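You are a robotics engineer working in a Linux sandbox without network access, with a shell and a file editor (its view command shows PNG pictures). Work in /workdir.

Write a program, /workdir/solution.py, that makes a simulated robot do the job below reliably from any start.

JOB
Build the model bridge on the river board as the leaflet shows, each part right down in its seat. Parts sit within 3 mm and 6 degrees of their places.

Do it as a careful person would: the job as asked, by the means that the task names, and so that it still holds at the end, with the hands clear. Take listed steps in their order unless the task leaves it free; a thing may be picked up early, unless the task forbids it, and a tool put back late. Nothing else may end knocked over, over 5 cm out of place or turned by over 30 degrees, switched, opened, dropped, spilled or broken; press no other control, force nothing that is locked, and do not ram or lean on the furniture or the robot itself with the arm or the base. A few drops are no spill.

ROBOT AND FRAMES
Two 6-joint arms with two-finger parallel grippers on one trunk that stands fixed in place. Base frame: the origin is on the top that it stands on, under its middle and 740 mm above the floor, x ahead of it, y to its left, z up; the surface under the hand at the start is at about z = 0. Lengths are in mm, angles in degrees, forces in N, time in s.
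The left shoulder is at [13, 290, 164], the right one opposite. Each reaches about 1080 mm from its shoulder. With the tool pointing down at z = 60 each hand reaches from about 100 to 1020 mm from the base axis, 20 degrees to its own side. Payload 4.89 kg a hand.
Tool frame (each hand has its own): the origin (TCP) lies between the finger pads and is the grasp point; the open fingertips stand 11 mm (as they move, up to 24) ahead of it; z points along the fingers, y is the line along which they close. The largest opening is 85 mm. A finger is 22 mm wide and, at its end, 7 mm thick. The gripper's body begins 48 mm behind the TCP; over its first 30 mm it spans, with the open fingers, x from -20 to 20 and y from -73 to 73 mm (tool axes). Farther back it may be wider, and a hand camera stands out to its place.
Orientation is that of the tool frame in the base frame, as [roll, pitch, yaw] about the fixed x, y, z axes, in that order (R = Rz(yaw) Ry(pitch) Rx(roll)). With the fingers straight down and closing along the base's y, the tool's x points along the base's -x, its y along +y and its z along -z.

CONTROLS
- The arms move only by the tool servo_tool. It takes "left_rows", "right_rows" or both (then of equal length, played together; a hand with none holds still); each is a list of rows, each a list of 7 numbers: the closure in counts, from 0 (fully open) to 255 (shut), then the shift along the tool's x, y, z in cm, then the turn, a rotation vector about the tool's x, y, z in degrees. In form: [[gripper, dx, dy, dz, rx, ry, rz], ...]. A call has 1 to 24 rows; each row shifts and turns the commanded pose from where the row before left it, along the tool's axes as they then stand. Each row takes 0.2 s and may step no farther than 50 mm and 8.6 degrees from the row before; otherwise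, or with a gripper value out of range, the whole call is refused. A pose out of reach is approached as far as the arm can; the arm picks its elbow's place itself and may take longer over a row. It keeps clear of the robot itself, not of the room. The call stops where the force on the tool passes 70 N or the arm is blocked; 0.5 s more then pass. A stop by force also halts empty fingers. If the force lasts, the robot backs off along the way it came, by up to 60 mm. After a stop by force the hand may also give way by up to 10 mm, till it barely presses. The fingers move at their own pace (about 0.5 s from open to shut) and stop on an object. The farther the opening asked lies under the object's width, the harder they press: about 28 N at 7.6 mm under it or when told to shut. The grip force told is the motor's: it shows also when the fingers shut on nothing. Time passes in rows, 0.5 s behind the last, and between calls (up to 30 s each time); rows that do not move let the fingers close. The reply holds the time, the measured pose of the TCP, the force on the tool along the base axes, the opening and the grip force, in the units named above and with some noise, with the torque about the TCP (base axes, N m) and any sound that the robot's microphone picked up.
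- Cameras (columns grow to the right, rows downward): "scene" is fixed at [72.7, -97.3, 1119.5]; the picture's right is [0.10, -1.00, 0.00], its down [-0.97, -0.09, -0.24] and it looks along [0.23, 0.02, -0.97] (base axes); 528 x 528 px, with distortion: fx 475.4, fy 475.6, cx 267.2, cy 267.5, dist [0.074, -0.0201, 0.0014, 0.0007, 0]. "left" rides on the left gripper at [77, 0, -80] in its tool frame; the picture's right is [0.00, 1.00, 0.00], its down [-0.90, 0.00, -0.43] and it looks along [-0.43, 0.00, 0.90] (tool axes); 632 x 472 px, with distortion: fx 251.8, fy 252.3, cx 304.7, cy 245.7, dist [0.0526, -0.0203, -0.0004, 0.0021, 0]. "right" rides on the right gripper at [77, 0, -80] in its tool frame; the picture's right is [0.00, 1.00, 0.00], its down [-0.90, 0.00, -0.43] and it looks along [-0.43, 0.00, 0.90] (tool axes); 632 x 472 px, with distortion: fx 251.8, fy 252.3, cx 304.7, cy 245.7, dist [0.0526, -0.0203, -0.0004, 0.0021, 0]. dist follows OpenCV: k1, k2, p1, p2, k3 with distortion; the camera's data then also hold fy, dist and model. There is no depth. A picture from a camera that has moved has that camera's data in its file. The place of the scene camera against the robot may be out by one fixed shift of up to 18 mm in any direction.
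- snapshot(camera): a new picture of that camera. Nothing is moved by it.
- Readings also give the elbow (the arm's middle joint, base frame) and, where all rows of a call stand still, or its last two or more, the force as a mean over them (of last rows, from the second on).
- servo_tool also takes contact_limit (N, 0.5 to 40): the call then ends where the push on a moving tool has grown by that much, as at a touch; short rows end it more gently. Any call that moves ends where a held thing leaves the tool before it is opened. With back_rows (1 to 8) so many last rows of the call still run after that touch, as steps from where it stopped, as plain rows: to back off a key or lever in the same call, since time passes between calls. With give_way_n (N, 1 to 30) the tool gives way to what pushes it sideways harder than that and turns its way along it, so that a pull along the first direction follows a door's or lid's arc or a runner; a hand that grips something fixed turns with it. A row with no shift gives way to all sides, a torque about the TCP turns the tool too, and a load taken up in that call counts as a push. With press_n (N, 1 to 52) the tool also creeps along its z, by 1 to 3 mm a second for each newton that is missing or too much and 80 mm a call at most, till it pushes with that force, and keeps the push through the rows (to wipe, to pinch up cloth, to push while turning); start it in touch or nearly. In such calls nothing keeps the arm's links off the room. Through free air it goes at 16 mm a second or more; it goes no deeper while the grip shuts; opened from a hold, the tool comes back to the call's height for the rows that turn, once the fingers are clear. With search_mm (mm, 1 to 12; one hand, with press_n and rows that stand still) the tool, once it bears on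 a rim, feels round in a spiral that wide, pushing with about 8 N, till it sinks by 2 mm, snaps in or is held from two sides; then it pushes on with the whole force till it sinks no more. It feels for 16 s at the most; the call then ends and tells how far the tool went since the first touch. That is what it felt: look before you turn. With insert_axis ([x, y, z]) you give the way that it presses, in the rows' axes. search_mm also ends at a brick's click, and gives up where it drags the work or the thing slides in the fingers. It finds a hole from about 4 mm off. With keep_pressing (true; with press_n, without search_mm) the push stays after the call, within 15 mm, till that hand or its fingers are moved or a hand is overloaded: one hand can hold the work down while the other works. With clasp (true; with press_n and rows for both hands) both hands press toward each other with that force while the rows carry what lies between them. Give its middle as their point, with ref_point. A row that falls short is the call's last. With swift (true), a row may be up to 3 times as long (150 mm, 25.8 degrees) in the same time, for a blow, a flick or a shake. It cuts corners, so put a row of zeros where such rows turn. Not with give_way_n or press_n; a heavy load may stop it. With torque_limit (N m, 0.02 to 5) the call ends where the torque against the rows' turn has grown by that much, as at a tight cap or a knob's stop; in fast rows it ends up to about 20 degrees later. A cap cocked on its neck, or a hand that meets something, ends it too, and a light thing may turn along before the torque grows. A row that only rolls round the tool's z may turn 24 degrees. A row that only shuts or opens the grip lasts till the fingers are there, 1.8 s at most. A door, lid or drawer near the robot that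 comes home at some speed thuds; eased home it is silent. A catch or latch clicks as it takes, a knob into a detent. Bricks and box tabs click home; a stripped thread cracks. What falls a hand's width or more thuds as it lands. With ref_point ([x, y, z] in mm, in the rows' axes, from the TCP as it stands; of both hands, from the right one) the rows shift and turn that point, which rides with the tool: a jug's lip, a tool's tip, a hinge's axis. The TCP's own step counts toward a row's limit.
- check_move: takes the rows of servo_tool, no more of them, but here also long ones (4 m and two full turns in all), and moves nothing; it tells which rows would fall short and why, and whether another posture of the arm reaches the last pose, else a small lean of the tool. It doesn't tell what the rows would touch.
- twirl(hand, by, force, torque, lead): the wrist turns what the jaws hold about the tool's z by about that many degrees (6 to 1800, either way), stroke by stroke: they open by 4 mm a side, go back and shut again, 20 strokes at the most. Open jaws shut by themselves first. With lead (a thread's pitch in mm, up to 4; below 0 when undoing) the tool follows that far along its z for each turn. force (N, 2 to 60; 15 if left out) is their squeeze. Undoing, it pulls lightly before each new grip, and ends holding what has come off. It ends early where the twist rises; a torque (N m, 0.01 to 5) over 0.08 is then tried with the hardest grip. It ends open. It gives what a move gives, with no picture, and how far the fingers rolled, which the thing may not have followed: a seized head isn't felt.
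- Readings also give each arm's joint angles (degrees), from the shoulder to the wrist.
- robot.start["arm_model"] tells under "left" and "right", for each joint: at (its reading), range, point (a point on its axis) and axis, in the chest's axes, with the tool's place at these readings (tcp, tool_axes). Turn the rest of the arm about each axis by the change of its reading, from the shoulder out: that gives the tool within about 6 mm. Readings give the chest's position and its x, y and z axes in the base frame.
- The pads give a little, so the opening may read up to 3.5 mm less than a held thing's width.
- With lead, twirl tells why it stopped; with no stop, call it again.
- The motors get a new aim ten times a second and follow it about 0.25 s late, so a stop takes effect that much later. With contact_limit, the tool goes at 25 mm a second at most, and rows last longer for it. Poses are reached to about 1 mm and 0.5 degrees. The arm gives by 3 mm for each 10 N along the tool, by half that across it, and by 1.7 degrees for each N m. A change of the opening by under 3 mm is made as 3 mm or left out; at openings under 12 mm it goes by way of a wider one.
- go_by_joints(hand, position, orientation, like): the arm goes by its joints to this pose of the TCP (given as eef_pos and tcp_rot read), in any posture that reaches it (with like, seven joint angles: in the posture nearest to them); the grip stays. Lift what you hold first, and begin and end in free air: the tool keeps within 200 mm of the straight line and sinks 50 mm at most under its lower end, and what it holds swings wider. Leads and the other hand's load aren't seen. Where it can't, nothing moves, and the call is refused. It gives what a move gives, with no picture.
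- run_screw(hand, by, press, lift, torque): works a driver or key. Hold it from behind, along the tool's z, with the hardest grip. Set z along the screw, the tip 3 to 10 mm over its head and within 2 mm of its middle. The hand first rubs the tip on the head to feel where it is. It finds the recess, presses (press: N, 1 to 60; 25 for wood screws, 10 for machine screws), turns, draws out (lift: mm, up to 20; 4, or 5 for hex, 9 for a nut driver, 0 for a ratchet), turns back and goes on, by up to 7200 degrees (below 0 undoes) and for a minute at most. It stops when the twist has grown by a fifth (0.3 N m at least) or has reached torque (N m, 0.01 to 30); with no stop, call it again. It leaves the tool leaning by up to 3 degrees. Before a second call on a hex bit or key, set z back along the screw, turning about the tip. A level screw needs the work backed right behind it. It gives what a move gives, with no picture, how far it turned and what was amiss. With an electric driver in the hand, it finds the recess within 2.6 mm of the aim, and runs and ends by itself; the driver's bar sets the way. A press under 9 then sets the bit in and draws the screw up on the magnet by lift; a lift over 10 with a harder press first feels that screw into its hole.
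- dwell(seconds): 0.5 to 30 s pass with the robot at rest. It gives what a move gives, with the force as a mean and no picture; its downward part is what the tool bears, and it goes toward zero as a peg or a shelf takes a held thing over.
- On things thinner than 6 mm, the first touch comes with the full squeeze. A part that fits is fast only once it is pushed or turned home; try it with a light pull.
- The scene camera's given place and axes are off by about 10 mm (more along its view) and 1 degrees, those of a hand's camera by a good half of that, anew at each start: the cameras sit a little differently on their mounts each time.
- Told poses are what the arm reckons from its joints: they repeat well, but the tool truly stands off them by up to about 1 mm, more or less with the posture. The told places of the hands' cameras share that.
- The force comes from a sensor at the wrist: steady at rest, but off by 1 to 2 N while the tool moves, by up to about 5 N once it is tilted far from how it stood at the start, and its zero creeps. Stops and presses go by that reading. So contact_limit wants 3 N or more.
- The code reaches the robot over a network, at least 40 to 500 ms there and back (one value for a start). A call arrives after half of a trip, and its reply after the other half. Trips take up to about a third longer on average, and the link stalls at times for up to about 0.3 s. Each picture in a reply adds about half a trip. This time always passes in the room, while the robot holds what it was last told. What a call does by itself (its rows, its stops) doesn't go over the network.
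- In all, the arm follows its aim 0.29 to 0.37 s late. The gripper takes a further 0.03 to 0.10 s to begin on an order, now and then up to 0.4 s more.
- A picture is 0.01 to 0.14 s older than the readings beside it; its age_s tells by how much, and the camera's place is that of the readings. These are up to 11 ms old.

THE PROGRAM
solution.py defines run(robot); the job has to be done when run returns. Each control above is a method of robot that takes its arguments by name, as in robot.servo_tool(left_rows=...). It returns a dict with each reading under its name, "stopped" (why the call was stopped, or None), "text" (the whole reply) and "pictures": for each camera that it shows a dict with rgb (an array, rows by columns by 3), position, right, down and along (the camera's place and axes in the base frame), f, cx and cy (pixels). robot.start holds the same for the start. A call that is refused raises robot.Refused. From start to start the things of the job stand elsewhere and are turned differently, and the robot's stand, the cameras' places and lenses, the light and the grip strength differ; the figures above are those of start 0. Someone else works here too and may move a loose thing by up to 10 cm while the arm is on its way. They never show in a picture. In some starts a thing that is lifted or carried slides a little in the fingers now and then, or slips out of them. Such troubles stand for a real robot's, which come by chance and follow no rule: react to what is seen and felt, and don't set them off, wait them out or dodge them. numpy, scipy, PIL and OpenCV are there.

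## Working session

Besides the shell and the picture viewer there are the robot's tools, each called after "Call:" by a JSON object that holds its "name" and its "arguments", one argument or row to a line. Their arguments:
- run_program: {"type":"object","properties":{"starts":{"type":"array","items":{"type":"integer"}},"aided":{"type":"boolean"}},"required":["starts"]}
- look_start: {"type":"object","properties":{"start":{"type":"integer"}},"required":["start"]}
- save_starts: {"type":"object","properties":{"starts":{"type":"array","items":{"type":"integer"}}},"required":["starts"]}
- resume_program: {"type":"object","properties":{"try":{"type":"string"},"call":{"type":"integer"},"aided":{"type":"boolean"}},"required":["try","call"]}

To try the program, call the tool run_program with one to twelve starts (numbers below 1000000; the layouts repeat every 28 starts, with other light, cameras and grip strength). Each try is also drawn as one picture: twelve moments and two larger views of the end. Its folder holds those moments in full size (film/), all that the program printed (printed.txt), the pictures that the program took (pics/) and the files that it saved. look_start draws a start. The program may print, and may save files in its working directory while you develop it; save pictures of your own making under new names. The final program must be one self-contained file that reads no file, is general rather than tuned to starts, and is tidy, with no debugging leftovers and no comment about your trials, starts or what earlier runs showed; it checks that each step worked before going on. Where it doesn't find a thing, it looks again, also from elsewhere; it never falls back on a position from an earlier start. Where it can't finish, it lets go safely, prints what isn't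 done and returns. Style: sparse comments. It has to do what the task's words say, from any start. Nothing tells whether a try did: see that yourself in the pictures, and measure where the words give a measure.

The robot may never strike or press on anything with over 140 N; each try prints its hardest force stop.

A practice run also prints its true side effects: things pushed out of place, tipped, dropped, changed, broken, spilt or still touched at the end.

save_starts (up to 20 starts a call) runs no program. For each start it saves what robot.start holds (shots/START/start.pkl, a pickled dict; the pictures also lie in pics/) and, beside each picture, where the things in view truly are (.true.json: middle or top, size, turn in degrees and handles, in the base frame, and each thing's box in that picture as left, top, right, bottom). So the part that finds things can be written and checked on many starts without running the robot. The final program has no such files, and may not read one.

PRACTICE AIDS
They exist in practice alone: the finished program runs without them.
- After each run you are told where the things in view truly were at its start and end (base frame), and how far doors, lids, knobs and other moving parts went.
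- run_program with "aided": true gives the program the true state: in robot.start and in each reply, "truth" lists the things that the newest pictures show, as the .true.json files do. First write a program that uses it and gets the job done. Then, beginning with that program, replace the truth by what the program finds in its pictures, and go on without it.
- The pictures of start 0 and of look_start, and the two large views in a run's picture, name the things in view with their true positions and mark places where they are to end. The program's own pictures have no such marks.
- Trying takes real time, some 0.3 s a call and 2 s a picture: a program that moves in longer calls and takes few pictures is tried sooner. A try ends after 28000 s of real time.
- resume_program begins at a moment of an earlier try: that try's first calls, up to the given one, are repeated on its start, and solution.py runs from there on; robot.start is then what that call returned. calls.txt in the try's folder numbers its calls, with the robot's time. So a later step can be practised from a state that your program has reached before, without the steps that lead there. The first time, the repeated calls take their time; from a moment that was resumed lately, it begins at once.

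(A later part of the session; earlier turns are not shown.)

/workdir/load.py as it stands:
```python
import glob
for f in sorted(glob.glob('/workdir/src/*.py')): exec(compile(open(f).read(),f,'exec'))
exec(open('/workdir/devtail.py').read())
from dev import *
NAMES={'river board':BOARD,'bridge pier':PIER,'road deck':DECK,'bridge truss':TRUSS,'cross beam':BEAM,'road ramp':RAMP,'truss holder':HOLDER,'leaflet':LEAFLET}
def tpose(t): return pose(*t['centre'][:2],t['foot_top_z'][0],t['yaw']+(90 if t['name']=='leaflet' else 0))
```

```bash
cd /workdir && cat src/b_arm.py
```

```text
# ---------------------------------------------------------------- the robot's own shape

SHOULDER = {"left": np.array([60.0, 420.0, 164.0]), "right": np.array([60.0, -420.0, 164.0])}
SIDE = {"left": -1.0, "right": 1.0}
UPPER, FOREARM, WRIST_OFFSET, WRIST_LINK, TOOL_LENGTH = 425.0, 392.0, 134.0, 100.0, 242.0
LINK_RADII = np.array([64, 60, 50, 55, 38, 40, 40, 40, 40, 24, 20], float)
LINK_PAIRS = [(i, j) for i in (0, 1, 2) for j in range(5, 13)] + [(4, j) for j in range(7, 13)]
# The gaps that are kept between one link and another; the last two links stand for the load.
MARGINS = np.array([[38] * 6 + [30] * 3 + [22, 22, 48, 48]] + [[38] * 10 + [22] * 3] * 4)
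MAST = (np.array([[0, 0, 0], [-105, 0, 110], [-5, 0, 110]], float),
        np.array([[0, 0, 20], [55, 0, 110], [-190, 0, 950]], float), np.array([52.0, 27.0, 22.0]))


def segment_gap(a0, a1, b0, b1):
    u, v, w = a1 - a0, b1 - b0, a0 - b0
    a, b, c, d, e = dot(u, u) + 1e-9, dot(u, v), dot(v, v) + 1e-9, dot(u, w), dot(v, w)
    s = np.clip((b * e - c * d) / np.maximum(a * c - b * b, 1e-9), 0, 1)
    t = np.clip((b * s + e) / c, 0, 1)
    s = np.clip((b * t - d) / a, 0, 1)
    return np.linalg.norm(w + s[..., None] * u - t[..., None] * v, axis=-1)


class Posture:
    """Elbow-up inverse kinematics for a batch of tool poses, with the links and the load as capsules."""

    def __init__(self, hand, poses, load=None):
        T = np.asarray(poses).reshape(-1, 4, 4)
        base, side = SHOULDER[hand], SIDE[hand]
        tx, ty, tz, tcp = (T[:, :3, i] for i in range(4))
        wrist = tcp - TOOL_LENGTH * tz
        d = wrist - base
        span = np.hypot(d[:, 0], d[:, 1])
        pan = np.arctan2(d[:, 1], d[:, 0]) - side * np.arcsin(np.clip(WRIST_OFFSET / span, 0, 1))
        out = np.c_[np.cos(pan), np.sin(pan), 0 * pan]
        left = np.cross(UP, out)
        aside = side * left
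        link = unit(np.cross(tz, left))
        knuckle = wrist - WRIST_LINK * link - WRIST_OFFSET * aside
        r, h = dot(knuckle - base, out), knuckle[:, 2] - base[2]
        bend = np.arccos(np.clip((r * r + h * h - UPPER ** 2 - FOREARM ** 2) / (2 * UPPER * FOREARM), -1, 1))
        lift = np.arctan2(r, h) - np.arctan2(FOREARM * np.sin(bend), UPPER + FOREARM * np.cos(bend))
        upper = np.sin(lift)[:, None] * out + np.cos(lift)[:, None] * UP
        elbow = base + UPPER * upper
        self.pan, self.lift, self.bend = np.degrees([pan, lift, bend])
        self.roll = np.degrees(np.arctan2(dot(np.cross(link, tx), tz), -dot(link, tx)))
        self.reserve = UPPER + FOREARM - 3 - np.hypot(r, h)
        self.within = ((span > WRIST_OFFSET + 25) & (np.abs(self.pan) < 165) & (self.lift > -90) & (self.lift < 108)
                       & (self.bend < 162) & (np.abs(self.roll) < 171))
        ends = [(base * [1, 1, 0] + 0 * d, base + 20 * UP + 0 * d),
                (base + 38 * aside, base + 158 * aside),
                (base + 138 * aside, base + 138 * aside + 400 * upper),
                (elbow + 27 * aside, elbow + 147 * aside),
                (elbow + 7 * aside, knuckle + 7 * aside),
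                (knuckle - 13 * aside, knuckle + 127 * aside),
                (wrist - 110 * link, wrist + 10 * link),
                (wrist - 20 * tz, wrist + 60 * tz),
                (wrist + 60 * tz, tcp - 85 * tz),
                (tcp - 35 * tz - 48 * ty, tcp - 35 * tz + 48 * ty),
                (tcp - 100 * tz + 40 * tx, tcp - 92 * tz + 82 * tx)]
        self.hand, self.radii = hand, LINK_RADII
        if load:
            order, half = np.argsort(load.shape.size), np.diag(load.shape.size - load.shape.size.min()) / 2
            for side in (half[order[1]], -half[order[1]]):
                ends.append([tcp + T[:, :3, :3] @ apply(load.T, load.shape.middle + side + s * half[order[2]]) for s in (1, -1)])
            self.radii = np.r_[LINK_RADII, [load.shape.size.min() / 2] * 2]
        self.a, self.b = (np.stack(e, 1) for e in zip(*ends))

    def gaps_to(self, a, b, radii):
        gaps = segment_gap(self.a[:, :, None], self.b[:, :, None], a, b) - self.radii[:, None] - radii
        return gaps.min((1, 2))

    def slack(self):
        """For each pose, the room to spare before the arm would refuse it for its joints, itself, the mast or the other arm's foot."""
        i, j = np.array([pair for pair in LINK_PAIRS if pair[1] < len(self.radii)]).T
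        own = segment_gap(self.a[:, i], self.b[:, i], self.a[:, j], self.b[:, j]) - self.radii[i] - self.radii[j]
        foot = SHOULDER[OTHER[self.hand]]
        across = segment_gap(self.a, self.b, foot * [1, 1, 0], foot + 20 * UP) - self.radii - LINK_RADII[0]
        gaps = np.c_[own - MARGINS[i, j], across - MARGINS[0, :len(self.radii)], self.gaps_to(*MAST) - 16, self.reserve / 2]
        return np.where(self.within, gaps.min(1), -99.0)

    def slack_to(self, other):
        return self.gaps_to(other.a[:, None], other.b[:, None], other.radii) - 24


def fingertip(gap):
    return float(np.interp(gap, [0, 18, 32, 45, 65, 85], [24.1, 24.2, 23.4, 21.8, 17.4, 10.9]))


def gripper_pieces(gap):
    """Corner points of the two fingers, their linkages and the palm, in the tool frame."""
    tip, half, pieces = fingertip(gap), gap / 2, []
    for s in (1, -1):
        pieces.append(np.r_[box_points((-11, 11), (s * half, s * (half + 7)), (tip, tip - 38)),
                            box_points((-8, 8), (s * (half + 13),), (tip - 20, tip - 38))])
        pieces.append(np.r_[box_points((-13.5, 13.5), (s * (half + 1), s * (half + 19)), (tip - 38, tip - 50)),
                            box_points((-13.5, 13.5), (s * (0.6 * half + 47),), (0.6 * tip - 55, 0.6 * tip - 72)),
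                            box_points((-19.5, 19.5), (s * half, s * (half + 14)), (tip - 50,)),
                            box_points((-19.5, 19.5), (s * 6, s * 30), (-75, -82))])
    pieces.append(np.r_[box_points((-20, 20), (-36, 36), (-62, -140)), box_points((-37, 37), (-18, 18), (-64, -140))])
    return pieces


def surface_points(corners, step):
    points = []
    for a, b, c in corners[ConvexHull(corners).simplices]:
        n = int(max(np.linalg.norm(b - a), np.linalg.norm(c - a), np.linalg.norm(c - b)) / step * 1.5) + 1
        points += [a + (b - a) * i / n + (c - a) * j / n for i in range(n + 1) for j in range(n + 1 - i)]
    points = np.array(points)
    return np.r_[corners, points[np.unique(np.round(points / step), axis=0, return_index=True)[1]]]


@functools.cache
def hand_cloud(gap):
    pieces = gripper_pieces(gap) + [box_points((58, 98), (-24, 24), (-70, -112)), box_points((30, 70), (-12, 12), (-92, -125))]
    return np.vstack([surface_points(p, 4.0 if i in (0, 2) else 8.0) for i, p in enumerate(pieces)])


def clearance(poses, cloud, solids):
    """Least distance between the cloud, carried through the poses, and the solids."""
    poses = np.asarray(poses).reshape(-1, 4, 4)
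    points = (cloud @ poses[:, :3, :3].transpose(0, 2, 1) + poses[:, None, :3, 3])
    low, high, least = points.min(1), points.max(1), 40.0
    for solid in solids:
        near = ((low < solid.points.max(0) + least) & (high > solid.points.min(0) - least)).all(1)
        if near.any():
            least = min(least, solid.distance(points[near].reshape(-1, 3)).min())
    return least


def link_clearance(posture, solids):
    """For each pose, the distance of the links from the solids; shoulder and hand are surer of their places than the rest."""
    t = np.linspace(0, 1, 9)[:, None, None, None]
    points = posture.a[:, 1:9] * (1 - t) + posture.b[:, 1:9] * t
    radii = np.broadcast_to(LINK_RADII[1:9] - [10, 0, 0, 0, 0, 0, 0, 10], points.shape[:3])
    gaps, low = np.full(radii.shape, 40.0), points[..., 2] - radii - 40
    for solid in solids:
        near = low < solid.points[:, 2].max()
        gaps[near] = np.minimum(gaps[near], solid.distance(points[near]) - radii[near])
    return gaps.min((0, 2))


def between(A, B, step=30.0, turn=8.0):
    """Poses on the straight way from A (left out) to B."""
    spin = untwist(inv(A) @ B)[3:]
    shift = B[:3, 3] - A[:3, 3]
    n = max(1, int(np.ceil(max(np.linalg.norm(shift) / step, np.linalg.norm(spin) / turn))))
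    return [shifted(A @ twist(np.r_[0, 0, 0, spin * i / n]), shift * i / n) for i in range(1, n + 1)]


def sweep(hand, A, B, arc):
    """Poses from A (left out) to B, straight or round the shoulder, turning the way that the wrist allows."""
    ends = Posture(hand, [A, B])
    yaws, leans = [], []
    for T, guess in zip((A, B), ends.pan + ends.roll):
        spin = swing(-UP, T[:3, 2])
        yaws.append(guess + wrap(heading(twist(np.r_[0, 0, 0, -spin]) @ T @ FINGERS_DOWN) - guess))
        leans.append(spin @ pose(yaw=yaws[-1])[:3, :3])

    def places(t):
        line = A[:3, 3] * (1 - t) + B[:3, 3] * t
        a, b = (complex(*(T[:2, 3] - SHOULDER[hand][:2])) for T in (A, B))
        z = (abs(a) * (1 - t) + abs(b) * t) * np.exp(1j * (np.angle(a) * (1 - t) + np.angle(b) * t))
        return np.c_[SHOULDER[hand][:2] + np.c_[z.real, z.imag], line[:, 2]] if arc else line

    length = np.linalg.norm(np.diff(places(np.linspace(0, 1, 20)[:, None]), axis=0), axis=1).sum()
    turn = np.hypot(yaws[1] - yaws[0], np.linalg.norm(leans[1] - leans[0]))
    t = np.linspace(0, 1, int(max(length / 44, turn / 8)) + 2)[1:, None]
    headings = twists(places(t), UP * (yaws[0] * (1 - t) + yaws[1] * t))
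    return list(headings @ twists(0 * t * UP, leans[0] * (1 - t) + leans[1] * t) @ FINGERS_DOWN)


def detours(hand, A, B, load, slack):
    """Ways from A to B by two stops drawn at random, for tight corners; the shortest first."""
    def free(a, b):
        return Posture(hand, sweep(hand, a, b, False), load).slack().min() > slack

    rng, line = np.random.default_rng(0), np.array([A] + sweep(hand, A, B, False))
    stops = line[rng.integers(len(line), size=400)] @ twists(np.zeros((400, 3)), rng.normal(0, [14, 14, 30], (400, 3)))
    stops[:, :3, 3] += np.c_[rng.normal(0, 70, (400, 2)), rng.exponential(50, 400)]
    stops = stops[Posture(hand, stops, load).slack() > 4][:160]
    ways = [[A, a, b, B] for a, b in itertools.product([T for T in stops if free(A, T)], [T for T in stops if free(T, B)])]
    ways.sort(key=lambda way: np.linalg.norm(np.diff(way, axis=0)[:, :3] * [100, 100, 100, 1], axis=(1, 2)).sum())
    return (way for way in ways[:400] if free(way[1], way[2]))
```

```bash
cd /workdir && sed -n 186,284p runs/042_start123/trace.txt | cut -c1-200; grep -n "^25[3-6] " -A6 runs/042_start123/calls.txt | cut -c1-700 | head -40
```

```text
#230 CHECKPOINT
#230   chart ramp right 1.86 True True 37
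#230 move ramp right 1.86 [281.4 -449.6 34.1] 159.44 10.00 64 to [204.6 -173.6 15.8] True
#235 confirm ramp 0.68 0.82 1.00 207 [1.8 1.5 1.6 -0.6 0.2 -0.6]
#240 took False 44.00 [-1.4 0.3 0.2 0.2 0.1 0.3] [-0.2 -0.6 0.9]
#245  held 201 0.41 15.30 [-0.0 0.4 -0.6 -0.8 0.0 0.2] 0.71 59.21 [1.6 0.2 -5.2 -0.4 -1.0 0.3]
#245  site 130 0.78 [-2.1 1.9 -0.4 -0.3 -0.2 0.0]
#249  felt [0.1 -1.3 1.7 0.2 -0.3 0.1] [-1.5 -2.8 13.7]
#252  held 209 0.67 53.87 [-0.6 0.0 -0.7 -0.0 -0.0 0.0] 0.67 52.76 [-0.9 0.1 -0.4 0.0 0.0 0.0]
#252  site 274 0.75 [0.3 -0.0 0.2 0.3 -0.1 -0.0]
#254  down [1.6 -1.7 12.3 -6.1 -3.7 -0.2] [-0.7 0.6 -1.2] False
#255  slide [1.6 -1.8 12.3 -6.1 -3.7 -0.2] [-0.4 0.4 -1.3] False
#256  right [3.3 -3.4 5.5 -0.2 0.3 -0.0] [-5.0 3.0 7.9] False
#257  press [3.3 -3.5 5.5 -0.3 0.3 -0.0] [-1.3 2.9 7.4] False
#261  felt [0.3 -0.4 -1.0 0.1 -0.1 -0.2] [-1.9 -0.9 14.3]
#264  held 207 0.66 52.01 [-0.1 0.0 -0.5 -0.0 -0.0 0.1] 0.68 53.62 [-0.9 0.1 0.1 -0.1 0.0 0.0]
#264  site 150 0.81 [0.2 0.3 -0.0 -0.1 0.1 0.0]
#266  down [2.2 -1.8 11.3 -5.8 -3.8 -0.1] [0.2 0.4 -1.3] False
#267  slide [2.2 -1.9 11.3 -5.8 -3.8 -0.1] [-0.1 0.5 -1.3] False
#268  right [2.2 -2.0 5.5 0.3 0.1 0.2] [-8.2 7.5 9.3] False
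#269  press [2.5 -2.3 5.7 0.3 0.1 0.2] [-8.1 7.0 8.6] False
#273  felt [2.0 -1.7 -0.8 -0.0 0.1 0.1] [-1.0 -0.6 14.2]
#276  held 203 0.65 49.95 [-0.7 0.1 -0.0 -0.1 -0.0 -0.1] 0.69 55.47 [-0.8 0.0 0.0 -0.2 0.0 -0.1]
#276  site 144 0.80 [-0.1 -0.3 0.2 -0.2 -0.1 0.0]
#278  down [1.6 -1.5 13.6 -6.4 -4.2 -0.4] [-0.3 0.5 -1.1] False
#279  slide [1.6 -1.5 13.7 -6.4 -4.2 -0.4] [-0.1 0.3 -1.4] False
#280  right [3.2 -3.3 5.6 -0.2 -0.3 0.0] [-4.6 3.9 8.2] False
#281  press [3.2 -3.5 5.6 -0.2 -0.3 0.0] [-2.4 3.8 7.6] False
#285  felt [0.7 -0.1 -0.3 0.3 0.1 -0.0] [-3.0 -2.5 14.2]
#288  held 203 0.70 57.28 [-0.2 0.0 0.0 0.1 0.0 -0.0] 0.70 57.29 [-0.2 0.0 0.0 0.1 0.0 -0.0]
#288  site 147 0.81 [0.2 0.3 0.2 -0.0 -0.0 0.0]
#290  down [2.0 -1.3 14.4 -5.9 -3.7 -0.5] [0.4 0.7 -1.7] False
#291  slide [2.0 -1.3 14.4 -5.9 -3.7 -0.5] [0.1 0.3 -1.6] False
#292  right [3.1 -3.4 5.7 -0.0 -0.1 -0.1] [-5.6 3.7 9.4] False
#293  press [3.4 -3.5 5.7 -0.0 -0.2 -0.1] [-5.4 2.2 7.5] False
#297  felt [0.6 -0.5 -0.6 0.3 0.4 0.1] [-2.9 -2.9 14.2]
#300  held 203 0.68 54.53 [-0.2 -0.0 -0.2 -0.0 0.0 -0.0] 0.68 54.57 [-0.2 -0.0 -0.2 -0.0 0.0 -0.0]
#300  site 143 0.80 [-0.0 -0.1 -0.2 -0.0 0.0 -0.0]
#302  down [1.2 -1.2 13.2 -5.7 -3.7 -0.3] [-0.2 0.5 -0.8] False
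#303  slide [1.2 -1.2 13.2 -5.7 -3.7 -0.3] [0.2 0.5 -0.9] False
#304  right [2.7 -1.9 3.8 0.4 0.1 -0.2] [-4.6 6.2 7.6] False
#305  press [2.7 -2.0 3.7 0.3 0.2 -0.1] [-4.1 6.9 8.6] False
#310  felt [2.4 -1.1 -1.0 -0.0 -0.2 -0.1] [-3.0 2.5 16.2]
#313  held 202 0.66 51.16 [0.1 -0.0 -0.3 0.0 0.0 -0.1] 0.66 51.21 [0.1 -0.0 -0.3 0.0 0.0 -0.1]
#313  site 142 0.81 [0.0 -0.1 -0.2 -0.1 0.0 0.1]
#315  down [0.0 -1.5 14.6 -6.1 -3.5 -0.1] [-0.1 1.1 -1.2] False
#316  slide [0.0 -1.5 14.6 -6.1 -3.5 -0.1] [0.0 0.8 -1.3] False
#317  right [2.3 -3.9 5.9 -0.2 -0.0 0.3] [-2.9 2.8 8.5] False
#318  press [2.3 -3.9 5.9 -0.3 -0.0 0.3] [-0.8 1.6 7.0] False
#319 SETBACK the ramp would not go into its seat 506.40 None
#319 CHECKPOINT
#326 laid ramp [320.8 -200.6 0.7 -0.8 -0.4 -90.0] -0.16
#332  site 1041 0.71 [1.5 -1.7 -0.1 -0.0 0.2 -0.0]
#332   still beam 145 0.80 [0.4 -0.3 -0.4 0.5 -0.6 0.3] 0.78 [1.0 -0.5 -1.9 0.6 -1.4 0.3] 533.80
#332   rise beam -0.06 -0.67
#332   still beam 168 0.91 [0.6 -0.2 -0.6 0.3 -1.8 0.0] 0.93 [0.8 -0.3 -1.7 0.4 -2.2 0.0] 533.80
#332   rise beam -0.28 -0.88
#332 SEATED beam 144 0.89 [0.4 0.3 -0.2 0.1 -0.8 0.2] 0.89 [1.2 0.1 -1.4 0.0 -1.6 0.2] 533.80
#332   rise beam -0.08 -0.36
#335  site 1057 0.73 [-0.2 -0.7 0.3 0.1 0.0 0.0]
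#335   still beam 150 0.77 [0.5 -0.3 -0.1 0.2 -1.0 -0.4] 0.79 [1.0 -0.1 -1.3 0.4 -1.9 -0.5] 537.40
#335   rise beam 0.07 -0.35
#335   still beam 169 0.87 [0.0 0.1 -0.5 1.0 0.1 -0.2] 0.89 [0.2 0.4 -1.3 1.7 -0.3 -0.1] 537.40
#335   rise beam 0.10 -1.04
#335 SEATED beam 168 0.90 [0.3 0.1 0.2 0.5 -1.1 0.2] 0.90 [0.9 0.3 -0.6 0.8 -2.0 0.3] 537.40
#335   rise beam 0.57 -0.15
#335   chart ramp right 1.66 True True 30
#335 move ramp right 1.66 [320.9 -214.3 33.4] 269.97 0.00 64 to [199.8 146.2 13.9] True
#340 confirm ramp 0.62 0.83 1.00 210 [1.0 -0.0 0.1 -0.1 -0.0 -0.1]
#345 took False 44.00 [-0.1 -0.1 -0.8 -0.2 -0.0 0.0] [-0.9 -0.2 0.0]
#349  held 189 0.41 14.92 [0.0 0.9 -0.3 0.2 -0.0 0.5] 0.71 56.50 [0.8 0.5 -5.4 0.1 -1.4 0.6]
#349  site 94 0.80 [-0.5 -1.1 -0.5 0.1 -0.6 -0.2]
#354  felt [-0.9 0.6 -1.5 0.2 0.3 0.1] [-1.9 -1.1 16.6]
#357  held 193 0.64 46.42 [-0.8 0.1 -0.2 -0.1 -0.0 -0.3] 0.65 47.21 [-0.8 0.1 -0.3 -0.1 -0.0 -0.3]
#357  site 163 0.67 [0.4 -0.2 -0.3 -0.1 0.0 0.2]
#359  down [3.1 -2.7 7.8 -6.2 -3.8 -0.3] [-0.5 -0.3 0.6] True
#360  slide [-0.4 0.2 6.4 -6.1 -4.4 -0.0] [6.5 -4.3 3.8] False
#361  right [-0.5 0.3 0.3 -0.2 0.2 -0.1] [0.7 -1.5 3.6] False
#362  press [-0.6 0.3 0.3 -0.2 0.2 -0.1] [2.2 -1.9 7.7] False
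#365  site 471 0.74 [0.4 0.0 0.8 0.2 0.2 -0.2]
#365 SEATED ramp 174 0.77 [0.4 0.2 -0.0 0.0 -1.1 0.1] 0.78 [0.5 4.7 -0.2 9.0 -1.3 3.7] 587.60
#365   rise ramp 1.07 -1.08
#365 CHECKPOINT
#365   chart ramp left 2.38 True True 10
#365 move ramp left 2.38 [177.7 -311.6 33.2] 189.56 0.72 64 to [206.1 -173.4 14.7] True
#375 confirm ramp 0.56 0.84 0.98 201 [4.3 -0.0 -1.5 -0.7 -0.0 0.6]
#380 took False 44.00 [0.8 -0.6 0.9 0.4 0.2 0.1] [-0.3 -0.5 0.0]
#385  held 210 0.57 38.43 [-0.2 -0.0 0.2 -0.3 0.0 0.2] 0.62 45.70 [-0.2 0.1 1.7 -0.1 -1.1 0.2]
#385  site 92 0.84 [0.1 3.9 -0.3 0.1 0.2 0.0]
#388  held 210 0.57 38.28 [-0.1 -0.0 0.2 -0.0 0.0 0.0] 0.64 47.69 [-0.2 -0.2 1.6 -0.2 -0.9 -0.0]
#388  site 176 0.72 [-0.4 0.3 -0.4 -0.0 0.0 0.1]
#390  down [1.2 -2.2 6.9 -6.0 -3.7 -0.2] [-0.7 0.8 -0.4] False
#391  slide [-1.0 1.1 4.1 -6.2 -4.1 -0.1] [7.0 -3.2 2.2] False
#392  right [-1.2 1.0 -2.2 -0.3 -0.3 -0.1] [1.5 1.5 5.0] False
#393  press [-1.4 1.0 -2.2 -0.3 -0.2 -0.2] [2.4 1.5 7.5] False
#396  site 525 0.75 [-2.2 0.6 0.4 -0.1 -0.2 -0.2]
#396 SEATED ramp 186 0.69 [0.6 -0.6 -0.2 -0.9 -1.3 -0.2] 0.73 [0.2 -3.9 0.2 -7.4 -0.6 -2.6] 645.70
#396   rise ramp 1.42 -1.79
#396 CHECKPOINT
253:253 407.6 s servo_tool
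254:254 409.6 s servo_tool
255:255 410.6 s servo_tool
256:256 412.8 s servo_tool
257-257 414.4 s servo_tool
258-258 415.8 s servo_tool
259-259 417.0 s servo_tool
260-260 419.5 s servo_tool
261-261 421.1 s servo_tool
262-262 422.5 s servo_tool
```

```bash
cd /workdir && cat rp.py | head -60; cat calls.py
```

```text
exec(open('/workdir/load.py').read())
def records(run):
    out=[]
    with open(f'/workdir/runs/{run}/rec.pkl','rb') as f:
        while True:
            try: out.append(pickle.load(f))
            except EOFError: return out
import time
def trace(*a):
    print(' '.join(f'{x:.2f}' if isinstance(x,(float,np.floating)) else str(np.round(x,1)) if isinstance(x,np.ndarray) else str(x) for x in a))
class Fake:
    Refused=RuntimeError
    def __init__(s,R): s.R=R; s.start=R[0][2]; s.i=0
    def snapshot(s,camera): return s.R[s.i][2]
def state(run,n=None):
    global RESUME
    R=records(run); cks=sorted(int(f.split('_')[-1][:-4]) for f in glob.glob(f'/workdir/runs/{run}/ck_*.pkl'))
    c=max([k for k in cks if n is None or k<=n] or cks[:1]); RESUME=f'/workdir/runs/{run}/ck_{c}.pkl'
    return R,REC.resume(Fake(R))
def viewat(b,i):
    R=b.arms.robot.R; assert R[i][0]=='snapshot',[k for k in range(max(0,i-8),min(len(R),i+8)) if R[k][0]=='snapshot']
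    b.arms.robot.i=i; b.arms.reading=next(r[2] for r in R[i::-1] if r[0] in('servo_tool','start','dwell','go_by_joints'))
    return b.scout.look(R[i][1]['camera'])
def draw(v,fits=(),z=2,crop=False,mask=False,gain=1.25):
    im=np.clip(cv2.cvtColor(v.rgb,cv2.COLOR_RGB2BGR).astype(np.float32)*gain,0,255)
    if mask: im[...,0]+=60*(1-v.free)
    im=cv2.resize(np.clip(im,0,255).astype(np.uint8),None,fx=z,fy=z,interpolation=cv2.INTER_CUBIC); al=[]
    for f in fits:
        e=Edges(v,f.shape,f.T,getattr(f,'others',[]),5,getattr(f,'held',False)); pl,w=e.matches(np.zeros(7),0.7)
        for p,q in zip(e.uv,w/e.weight):
            c=(0,255,0) if q>0.5 else (0,255,255) if q>0.2 else (255,0,255)
            cv2.circle(im,tuple(np.round(((p+0.5)*z-0.5)*8).astype(int)),8,c,-1,cv2.LINE_AA,3)
        al.append(e.uv)
    if crop and sum(map(len,al)):
        al=np.vstack(al)*z; a=np.maximum(al.min(0)-30,0).astype(int); b=(al.max(0)+30).astype(int); im=im[a[1]:b[1],a[0]:b[0]]
    return im
import pickle,sys
R=[]
with open(f'/workdir/runs/{sys.argv[1]}/rec.pkl','rb') as f:
    while True:
        try: R.append(pickle.load(f))
        except EOFError: break
for i in range(int(sys.argv[2]),min(len(R),int(sys.argv[3])+1)):
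    r=R[i]
    if r[0]=='servo_tool' and isinstance(r[2],dict):
        h='right' if 'right_rows' in r[1] else 'left'
        print(i,h[0],len(r[1][h+'_rows']),'g%d'%r[1][h+'_rows'][0][0],{k:v for k,v in r[1].items() if 'rows' not in k and k!='insert_axis'} or '',r[2]['t'],r[2][h+'_eef_pos'],r[2][h+'_tcp_rot'],r[2][h+'_wrist_force'],r[2][h+'_finger_gap'],(r[2]['stopped'] or '')[:20], [l for l in r[2]['text'].split('\n') if 'sound' in l.lower() or 'heard' in l.lower()] or '')
    else: print(i,r[0],r[1].get('camera',''))
```

```bash
cd /workdir && cat src/h_plan.py
```

```text
# ---------------------------------------------------------------- planning

HOVER = 60.0


class Move:
    """Which hand takes which part how, and where it puts it: into a seat, onto the table, or within reach of an onward move."""

    def __init__(self, cost, hand, part, grip, target, seat=None):
        self.cost, self.hand, self.part, self.grip, self.target, self.seat = cost, hand, part, grip, target, seat
        self.opening, self.course, self.onward = None, None, None

    def pick(self):
        return self.part.T @ self.grip.T

    def lifting(self, T, load, around):
        """Poses that lift the part; one that lies close to an arm's foot is first drawn out from under its bulge."""
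        cloud, others = carried_cloud(load), [solid for solid in around if solid is not TABLE]
        out = T
        if clearance(T, cloud, FEET) < 10:
            outs = (shifted(T, step) for span in range(4, 61, 4) for step in disc(span, 1.5, 18))
            out = next((B for B in outs if clearance(B, cloud, FEET) > 12 and clearance(between(T, B, 6), cloud, others) > 1), T)
        return between(T, out, 6) * (out is not T) + between(out, raised(out, 24), 8)

    def stops(self, load, source, room, around):
        """Where the carrying may end: next to a seat, so that the part doesn't hide it."""
        goal = self.target @ inv(load.T)
        if self.seat is None:
            yield raised(goal, 28)
            return
        cloud, above = carried_cloud(load), raised(goal, DEPTHS[load.shape] + 35)
        nearer, outward = -np.sign(goal[:2, 1] @ (goal - source)[:2, 3]), unit(room.site.T[:3, :2] @ self.seat[:2, 3])
        for side, up, out, sign in [*itertools.product((55,), (0, 30, 60), (0, 20), (1, -1)), (0, 0, 0, 1), (0, 0, 20, 1)]:
            aside = shifted(above, sign * nearer * side * goal[:3, 1] + out * outward + up * UP)
            if clearance(between(above, aside, 10), cloud, around) > 1.5 and clearance(aside, cloud, around) > 13:
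                if Posture(self.hand, aside, load).slack()[0] > 3:
                    yield aside


def ranked(moves, surcharge):
    """The moves, cheapest first; the surcharge is slow to reckon and is added only as far as needed."""
    ready = []
    for move in sorted((m for m in moves if m.cost < np.inf), key=lambda m: m.cost):
        while ready and ready[0].cost <= move.cost:
            yield ready.pop(0)
        move.cost += surcharge(move)
        if move.cost < np.inf:
            bisect.insort(ready, move, key=lambda m: m.cost)
    yield from ready


def varied(moves, most):
    """For each hand the first few moves that differ in its direction or in the way that the part is to lie."""
    kinds = {hand: set() for hand in HANDS}
    for move in moves:
        kind = tuple(np.round(np.r_[2 * move.pick()[:3, 2], move.pick()[:3, 0], move.target[2, :3]]))
        if kind not in kinds[move.hand] and len(kinds[move.hand]) < most:
            kinds[move.hand].add(kind)
            yield move
        if all(len(seen) == most for seen in kinds.values()):
            return


class Planner:
    """Chooses the next move."""

    def __init__(self, room, arms, scout):
        self.room, self.arms, self.scout, self.failures = room, arms, scout, []

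    def grudges(self, hand, holds, place):
        """What the earlier failures of a hand at this place add to the cost of each grip; after two it is given up there."""
        failed = [move.grip for move, at in self.failures if move.hand == hand and np.linalg.norm(at - place) < 20]
        each = 1.5 if len(failed) < 2 else np.inf
        return np.array([sum(each + 4 * (np.abs(grip.T - old.T)[:3, :3].max() < 0.3) for old in failed) for grip in holds])

    def takes(self, part, holds, around):
        """For each hand, the grips that it can take a part with, and what each costs."""
        holds = usable(part.shape, part.T, holds)
        for hand in self.scout.hands() if holds else ():
            costs = stance_costs(hand, part.T @ np.array([grip.T for grip in holds]), around) + [grip.cost for grip in holds]
            costs += self.grudges(hand, holds, part.middle)
            if (costs < np.inf).any():
                yield hand, [grip for grip, cost in zip(holds, costs) if cost < np.inf], costs[costs < np.inf]

    def room_to_take(self, move, around):
        """Sets how wide the fingers open, and tells what the want of room costs."""
        wide, narrow = (min(85, move.grip.width + play) for play in (20, 10))
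        costs = {gap: tightness(descent_room(move.pick(), gap, around), 10) + (gap < wide)
                 + 3 * tightness(descent_room(move.pick(), gap, FEET) + 4, 20) for gap in (wide, narrow)}
        move.opening = min(costs, key=costs.get)
        # On the way up, neither the shut hand nor its load may catch under the bridge.
        cloud = np.r_[hand_cloud(move.grip.width), apply(inv(move.grip.T), move.part.shape.cloud)]
        headroom = clearance([raised(move.pick(), z) for z in (20, 30, 40, 55, 70)], cloud, [s for s in around if s.points[:, 2].min() > 25])
        crowding = np.clip(4 - 0.4 * clearance(move.pick(), hand_cloud(move.opening), [self.room.clutter]), 0, 6)
        return costs[move.opening] + tightness(headroom - 4, 10) + crowding

    def room_to_put(self, move, around):
        return tightness(descent_room(move.target @ move.grip.T, min(85, move.grip.width + 8), around), 6)

    def targets(self, shape, seat):
        return [self.room.site.T @ seat @ pose(yaw=turn) for turn in range(0, 360, shape.period)]

    def seatings(self, part, seat, around, giver=None):
        """Moves that take a part straight to this seat, the easiest first; giver: the posture of an arm that holds the part."""
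        moves, shape = [], part.shape
        for (hand, holds, costs), target in itertools.product(self.takes(part, grips(shape), around), self.targets(shape, seat)):
            way = np.linalg.norm((target - part.T)[:2, 3]) / 1000 + abs(wrap(heading(target) - heading(part.T))) / 300
            costs = costs + stance_costs(hand, target @ np.array([grip.T for grip in holds]), around) + way
            costs += self.grudges(hand, holds, target[:3, 3])
            if giver:
                picks = part.T @ np.array([grip.T for grip in holds])
                room = np.min([Posture(hand, backed(picks, distance)).slack_to(giver) for distance in (0, 30, HOVER)], 0)
                costs += tightness(room, 20) if hand != giver.hand else np.inf
            moves += [Move(cost, hand, part, grip, target, seat) for cost, grip in zip(costs, holds)]
        return ranked(moves, lambda move: self.room_to_put(move, around) + self.room_to_take(move, around))

    def charted(self, move):
        """Whether there is a way all along for a move, which the other arm can keep out of."""
        hand, load, pick, around = move.hand, Load(move.part.shape, move.grip), move.pick(), self.room.obstacles(move.part)
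        lifted = move.lifting(pick, load, around)[-1]
        carry = next((path for stop in itertools.islice(move.stops(load, lifted, self.room, around), 2)
                      for path in self.arms.routes(hand, lifted, stop, load, around)), None)
        go = carry and next(self.arms.routes(hand, self.arms.aim[hand], backed(pick, HOVER), None, self.room.obstacles()), None)
        if go:
            move.course = [Posture(hand, go + [pick]), Posture(hand, carry + [move.target @ move.grip.T], load)]
        trace("  chart", move.part.shape.name, hand, move.cost, bool(carry), bool(go), bool(go) and len(self.arms.refuges(OTHER[hand], move.course)))  # dev
        return bool(go and self.arms.refuges(OTHER[hand], move.course))

    def is_clear(self, shape, seat, but):
        loose = bodies(thing for thing in self.room.things if thing is not but.thing)
        return clearance([raised(self.room.site.T @ seat, z) for z in (0, 20)], shape.cloud, loose) > 1

    def direct(self, shape):
        """The best move to a seat, with an eye to what it leaves for the other parts of the shape."""
        parts, seats = self.room.parts(shape), self.room.open_seats(shape)
        options, costs = {}, np.full((max(len(parts), len(seats)),) * 2, 30.0)
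        for (i, part), (j, seat) in itertools.product(enumerate(parts), enumerate(seats)):
            moves = self.seatings(part, seat, self.room.obstacles(part))
            best = next(moves, None)
            if best and self.is_clear(shape, seat, part):
                options[i, j], costs[i, j] = itertools.chain([best], moves), best.cost

        def outlook(pair):
            rest = np.delete(np.delete(costs, pair[0], 0), pair[1], 1)
            return 1.01 * costs[pair] + rest[linear_sum_assignment(rest)].sum() - 30 * (parts[pair[0]].thing.level != 0)

        return next((move for pair in sorted(options, key=outlook) for move in varied(options[pair], 4) if self.charted(move)), None)

    def spots(self, around):
        """Free places on the part of the table where things are known to have stood."""
        ground = Solid(np.r_[self.room.ground, apply(self.room.site.T, BOARD.hull.points), 50 * UP[None]] * [1, 1, 1e3] - [0, 0, 1e3])
        free = np.min([solid.distance(CELLS + 10 * UP) for solid in around + [self.room.clutter] if solid is not TABLE], 0)
        robot = np.min([np.linalg.norm((CELLS - base)[:, :2], axis=1) for base in (*SHOULDER.values(), 0)], 0)
        return CELLS[(ground.distance(CELLS) < 0) & (free > 45) & (robot > 170)]

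    def onward_costs(self, shape, places, around):
        """For each of these upright poses, how hard it would be to take the part on from there to the open seats."""
        holds, costs = grips(shape), []
        for seat in self.room.open_seats(shape):
            best = np.full(len(places), 30.0)
            for hand, target in itertools.product(self.scout.hands(), self.targets(shape, seat)):
                stances = stance_costs(hand, target @ np.array([grip.T for grip in holds]), around)
                moves = [Move(cost + grip.cost, hand, None, grip, target) for cost, grip in zip(stances, holds)]
                for move in itertools.islice(ranked(moves, lambda move: self.room_to_put(move, around)), 2):
                    best = np.minimum(best, move.cost + stance_costs(hand, places @ move.grip.T, around))
            costs.append(best)
        return np.mean(costs, 0)

    def set_downs(self, take, around, later):
        """Ways to end a move with the part on the table, lying as its target does; if upright, where it can go on from."""
        shape, grip, upright = take.part.shape, take.grip, lean(take.target) < 1
        grid = np.array([(x, y, yaw) for x, y, _ in self.spots(around + later) for yaw in range(0, 360, 30)]).reshape(-1, 3)
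        targets = twists(grid * [1, 1, 0], grid * UP) @ take.target
        costs = take.cost + stance_costs(take.hand, targets @ grip.T, around)
        costs += sum(np.linalg.norm(grid[:, :2] - T[:2, 3], axis=1) for T in (take.part.T, self.room.site.T)) / 500
        targets, costs = targets[costs < np.inf], costs[costs < np.inf]
        if not len(targets):
            return
        if upright:
            costs += self.onward_costs(shape, targets, around + later)
        else:
            onward = itertools.product(self.scout.hands(), righting_grips(shape, take.target))
            costs += functools.reduce(np.minimum, (stance_costs(hand, targets @ hold.T, around) for hand, hold in onward), 30.0)

        def surcharge(move):
            free = clearance(move.target, shape.cloud, [s for s in around + later + FEET + [self.room.clutter] if s is not TABLE])
            cost = tightness(free - 12, 28) + self.room_to_put(move, around)
            if upright and cost < np.inf:
                laid = Part(Thing(shape, move.target))
                ways = [next(self.seatings(laid, seat, around + later), None) for seat in self.room.open_seats(shape)]
                cost += 10 * ways.count(None) if any(ways) else np.inf
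            return cost

        best = np.argsort(costs)[:60]
        for move in ranked([Move(costs[i], take.hand, take.part, grip, targets[i]) for i in best], surcharge):
            move.opening = take.opening
            yield move

    def lies(self, cost, hand, part, grip):
        """The ways in which the part can be laid down out of this grip."""
        present = np.argmax([T[2, :3] @ part.T[2, :3] for T in LIES[part.shape]])
        for rank, T in enumerate(LIES[part.shape][:1 if lean(part.T) < 20 else None]):
            lie = part.shape.laid(T, 0.0)
            if can_lay(part.shape, lie, grip):
                tilt = lean(lie @ grip.T @ FINGERS_DOWN)
                yield Move(cost + (rank > 0) * (20 if rank < present else 45) + (tilt / 20) ** 2, hand, part, grip, lie)

    def shift(self, part, later):
        """A move that stands a part up, or lays it where it is easier to take; later: solids that will be there by then."""
        around, holds = self.room.obstacles(part), grips(part.shape) + any_grips(part.shape)
        takes = [move for hand, fitting, costs in self.takes(part, holds, around) for grip, cost in zip(fitting, costs)
                 for move in self.lies(cost, hand, part, grip)]
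        for take in varied(ranked(takes, lambda move: self.room_to_take(move, around)), 5):
            trace("  take", part.shape.name, take.hand, take.cost, take.pick()[:3, 2], take.target[2, :3])  # dev
            for move in itertools.islice(self.set_downs(take, around, later), 2):
                if self.charted(move):
                    return move

    def hand_over(self, part):
        """For a truss that lies flat: one hand holds it up by its edges, and the other takes it on by its faces."""
        around = self.room.obstacles(part)
        targets = np.array([pose(x, y, 220, yaw, 0, roll) for x, y, yaw, roll in itertools.product(
            (330, 400), (0, 150, -150), (0, 30, 150, 180, 210, 330), (45, -45))])
        takes = [Move(cost - abs(grip.T[0, 3]) / 20, hand, part, grip, part.T)
                 for hand, fitting, costs in self.takes(part, any_grips(TRUSS), around) for grip, cost in zip(fitting, costs)]
        for take in varied(ranked(takes, lambda move: self.room_to_take(move, around)), 4):
            costs = stance_costs(take.hand, targets @ take.grip.T, around)
            for i in np.argsort(costs)[:min(12, (costs < np.inf).sum())]:
                take.target, giver = targets[i], Posture(take.hand, raised(targets[i], 28) @ take.grip.T)
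                offered = Part(Thing(TRUSS, raised(targets[i], 28), None))
                moves = (move for seat in self.room.open_seats(TRUSS) for move in self.seatings(offered, seat, around, giver))
                take.onward = next(moves, None)
                if take.onward and self.charted(take):
                    return take

    def drag_ends(self, part, around):
        """Poses that a part can slide to, at most brushing other things, and be taken from; the nearest and roomiest first."""
        shape, others, spots = part.shape, [solid for solid in around if solid is not TABLE], self.spots([self.room.clutter])
        core, ends = 0.75 * shape.cloud + 0.25 * shape.middle, []
        for span, angle in itertools.product(range(50, 251, 40), range(0, 360, 10)):
            T = shifted(part.T, apply(pose(yaw=heading(self.room.site.T) + angle), [span, 0, 0]))
            if np.linalg.norm((spots - apply(T, shape.middle))[:, :2], axis=1).min(initial=99) < 30:
                ends.append(Move(span / 100 + tightness(clearance(shape.laid(T, 0.0), shape.cloud, others), 40), None, part, None, T))
        for end in ranked(ends, lambda end: 0 if clearance(between(part.T, end.target, 8), core, others) > -2 else np.inf):
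            if self.take_cost(Part(Thing(shape, shape.laid(end.target, 0.0))), around) < np.inf:
                yield end.target

    def drag(self, part):
        """For a part that no grip has room for: the fingertips press on it and draw it out into the open."""
        shape, around, holds = part.shape, self.room.obstacles(part), []
        length = shape.size.max() * part.T[:3, shape.size.argmax()]
        for eye in part.middle + np.outer((0.35, 0, -0.35), length) + 200 * UP:
            top, yaw = eye - UP * shape.hull.moved(part.T).meet(eye, -UP[None])[0], np.degrees(np.arctan2(length[1], length[0]))
            holds += [Grip(inv(part.T) @ tool(*top, yaw + turn, tilt) @ pose(z=-fingertip(0)), 0, 0)
                      for turn, tilt in itertools.product((0, 90, 180, 270), (0, 15, -15))]

        def surcharge(move):
            way = np.array(between(move.pick(), move.target @ move.grip.T, 10))
            room = clearance(np.r_[way, backed(way, -10)], hand_cloud(10), [solid for solid in around if solid is not TABLE])
            return tightness(min(room, descent_room(move.pick(), 10, around)), 10) + stance_costs(move.hand, way, around).max()

        for target in itertools.islice(self.drag_ends(part, around), 8):
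            # A part is best drawn by its leading end.
            ahead = unit((inv(part.T) @ target)[:3, 3]) / 20
            moves = [Move(cost - ahead @ (grip.T[:3, 3] - shape.middle), hand, part, grip, target)
                     for hand, fitting, costs in self.takes(part, holds, around) for grip, cost in zip(fitting, costs)]
            if move := next(ranked(moves, surcharge), None):
                return move

    def rising(self, shapes):
        """The solids that the steps of these shapes have yet to add to the bridge."""
        return bodies(Thing(shape, self.room.site.T @ seat) for shape in shapes for seat in self.room.open_seats(shape))

    def take_cost(self, part, around):
        holds = any_grips(part.shape) if lean(part.T) > 20 else grips(part.shape)
        moves = [Move(cost, hand, part, grip, None) for hand, fitting, costs in self.takes(part, holds, around)
                 for grip, cost in zip(fitting, costs)]
        return next((move.cost for move in ranked(moves, lambda move: self.room_to_take(move, around))), np.inf)

    def next_move(self, shape):
        """First what this step would put out of reach is fetched; then a part is seated, or it or its neighbours shifted."""
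        room, order = self.room, list(SEATS)

        def shift(part, off=()):
            halos = [Solid(np.vstack(apply(other.T, shape.hull.points)[:, None] + disc(25, 0))) for other in off]
            return self.shift(part, self.rising(order[:order.index(part.shape)]) + halos)

        for part in room.parts(*order[order.index(shape) + 1:]):
            around = room.obstacles(part)
            if self.take_cost(part, around + self.rising([shape])) > self.take_cost(part, around) + 4 and (move := shift(part)):
                return move
        own = room.parts(shape)
        near = [part for part in room.parts(*order) if part.shape not in (shape, TRUSS)
                and (part.thing.level != 0 or any(clearance(p.T, shape.cloud, bodies([part.thing])) < 35 for p in own))]
        ways = itertools.chain((self.hand_over(part) for part in own if shape is TRUSS and lean(part.T) > 45), map(shift, own),
                               (shift(part, own) for part in near), (self.drag(part) for part in own if lean(part.T) > 20))
        return self.direct(shape) or next(filter(None, ways), None)
```

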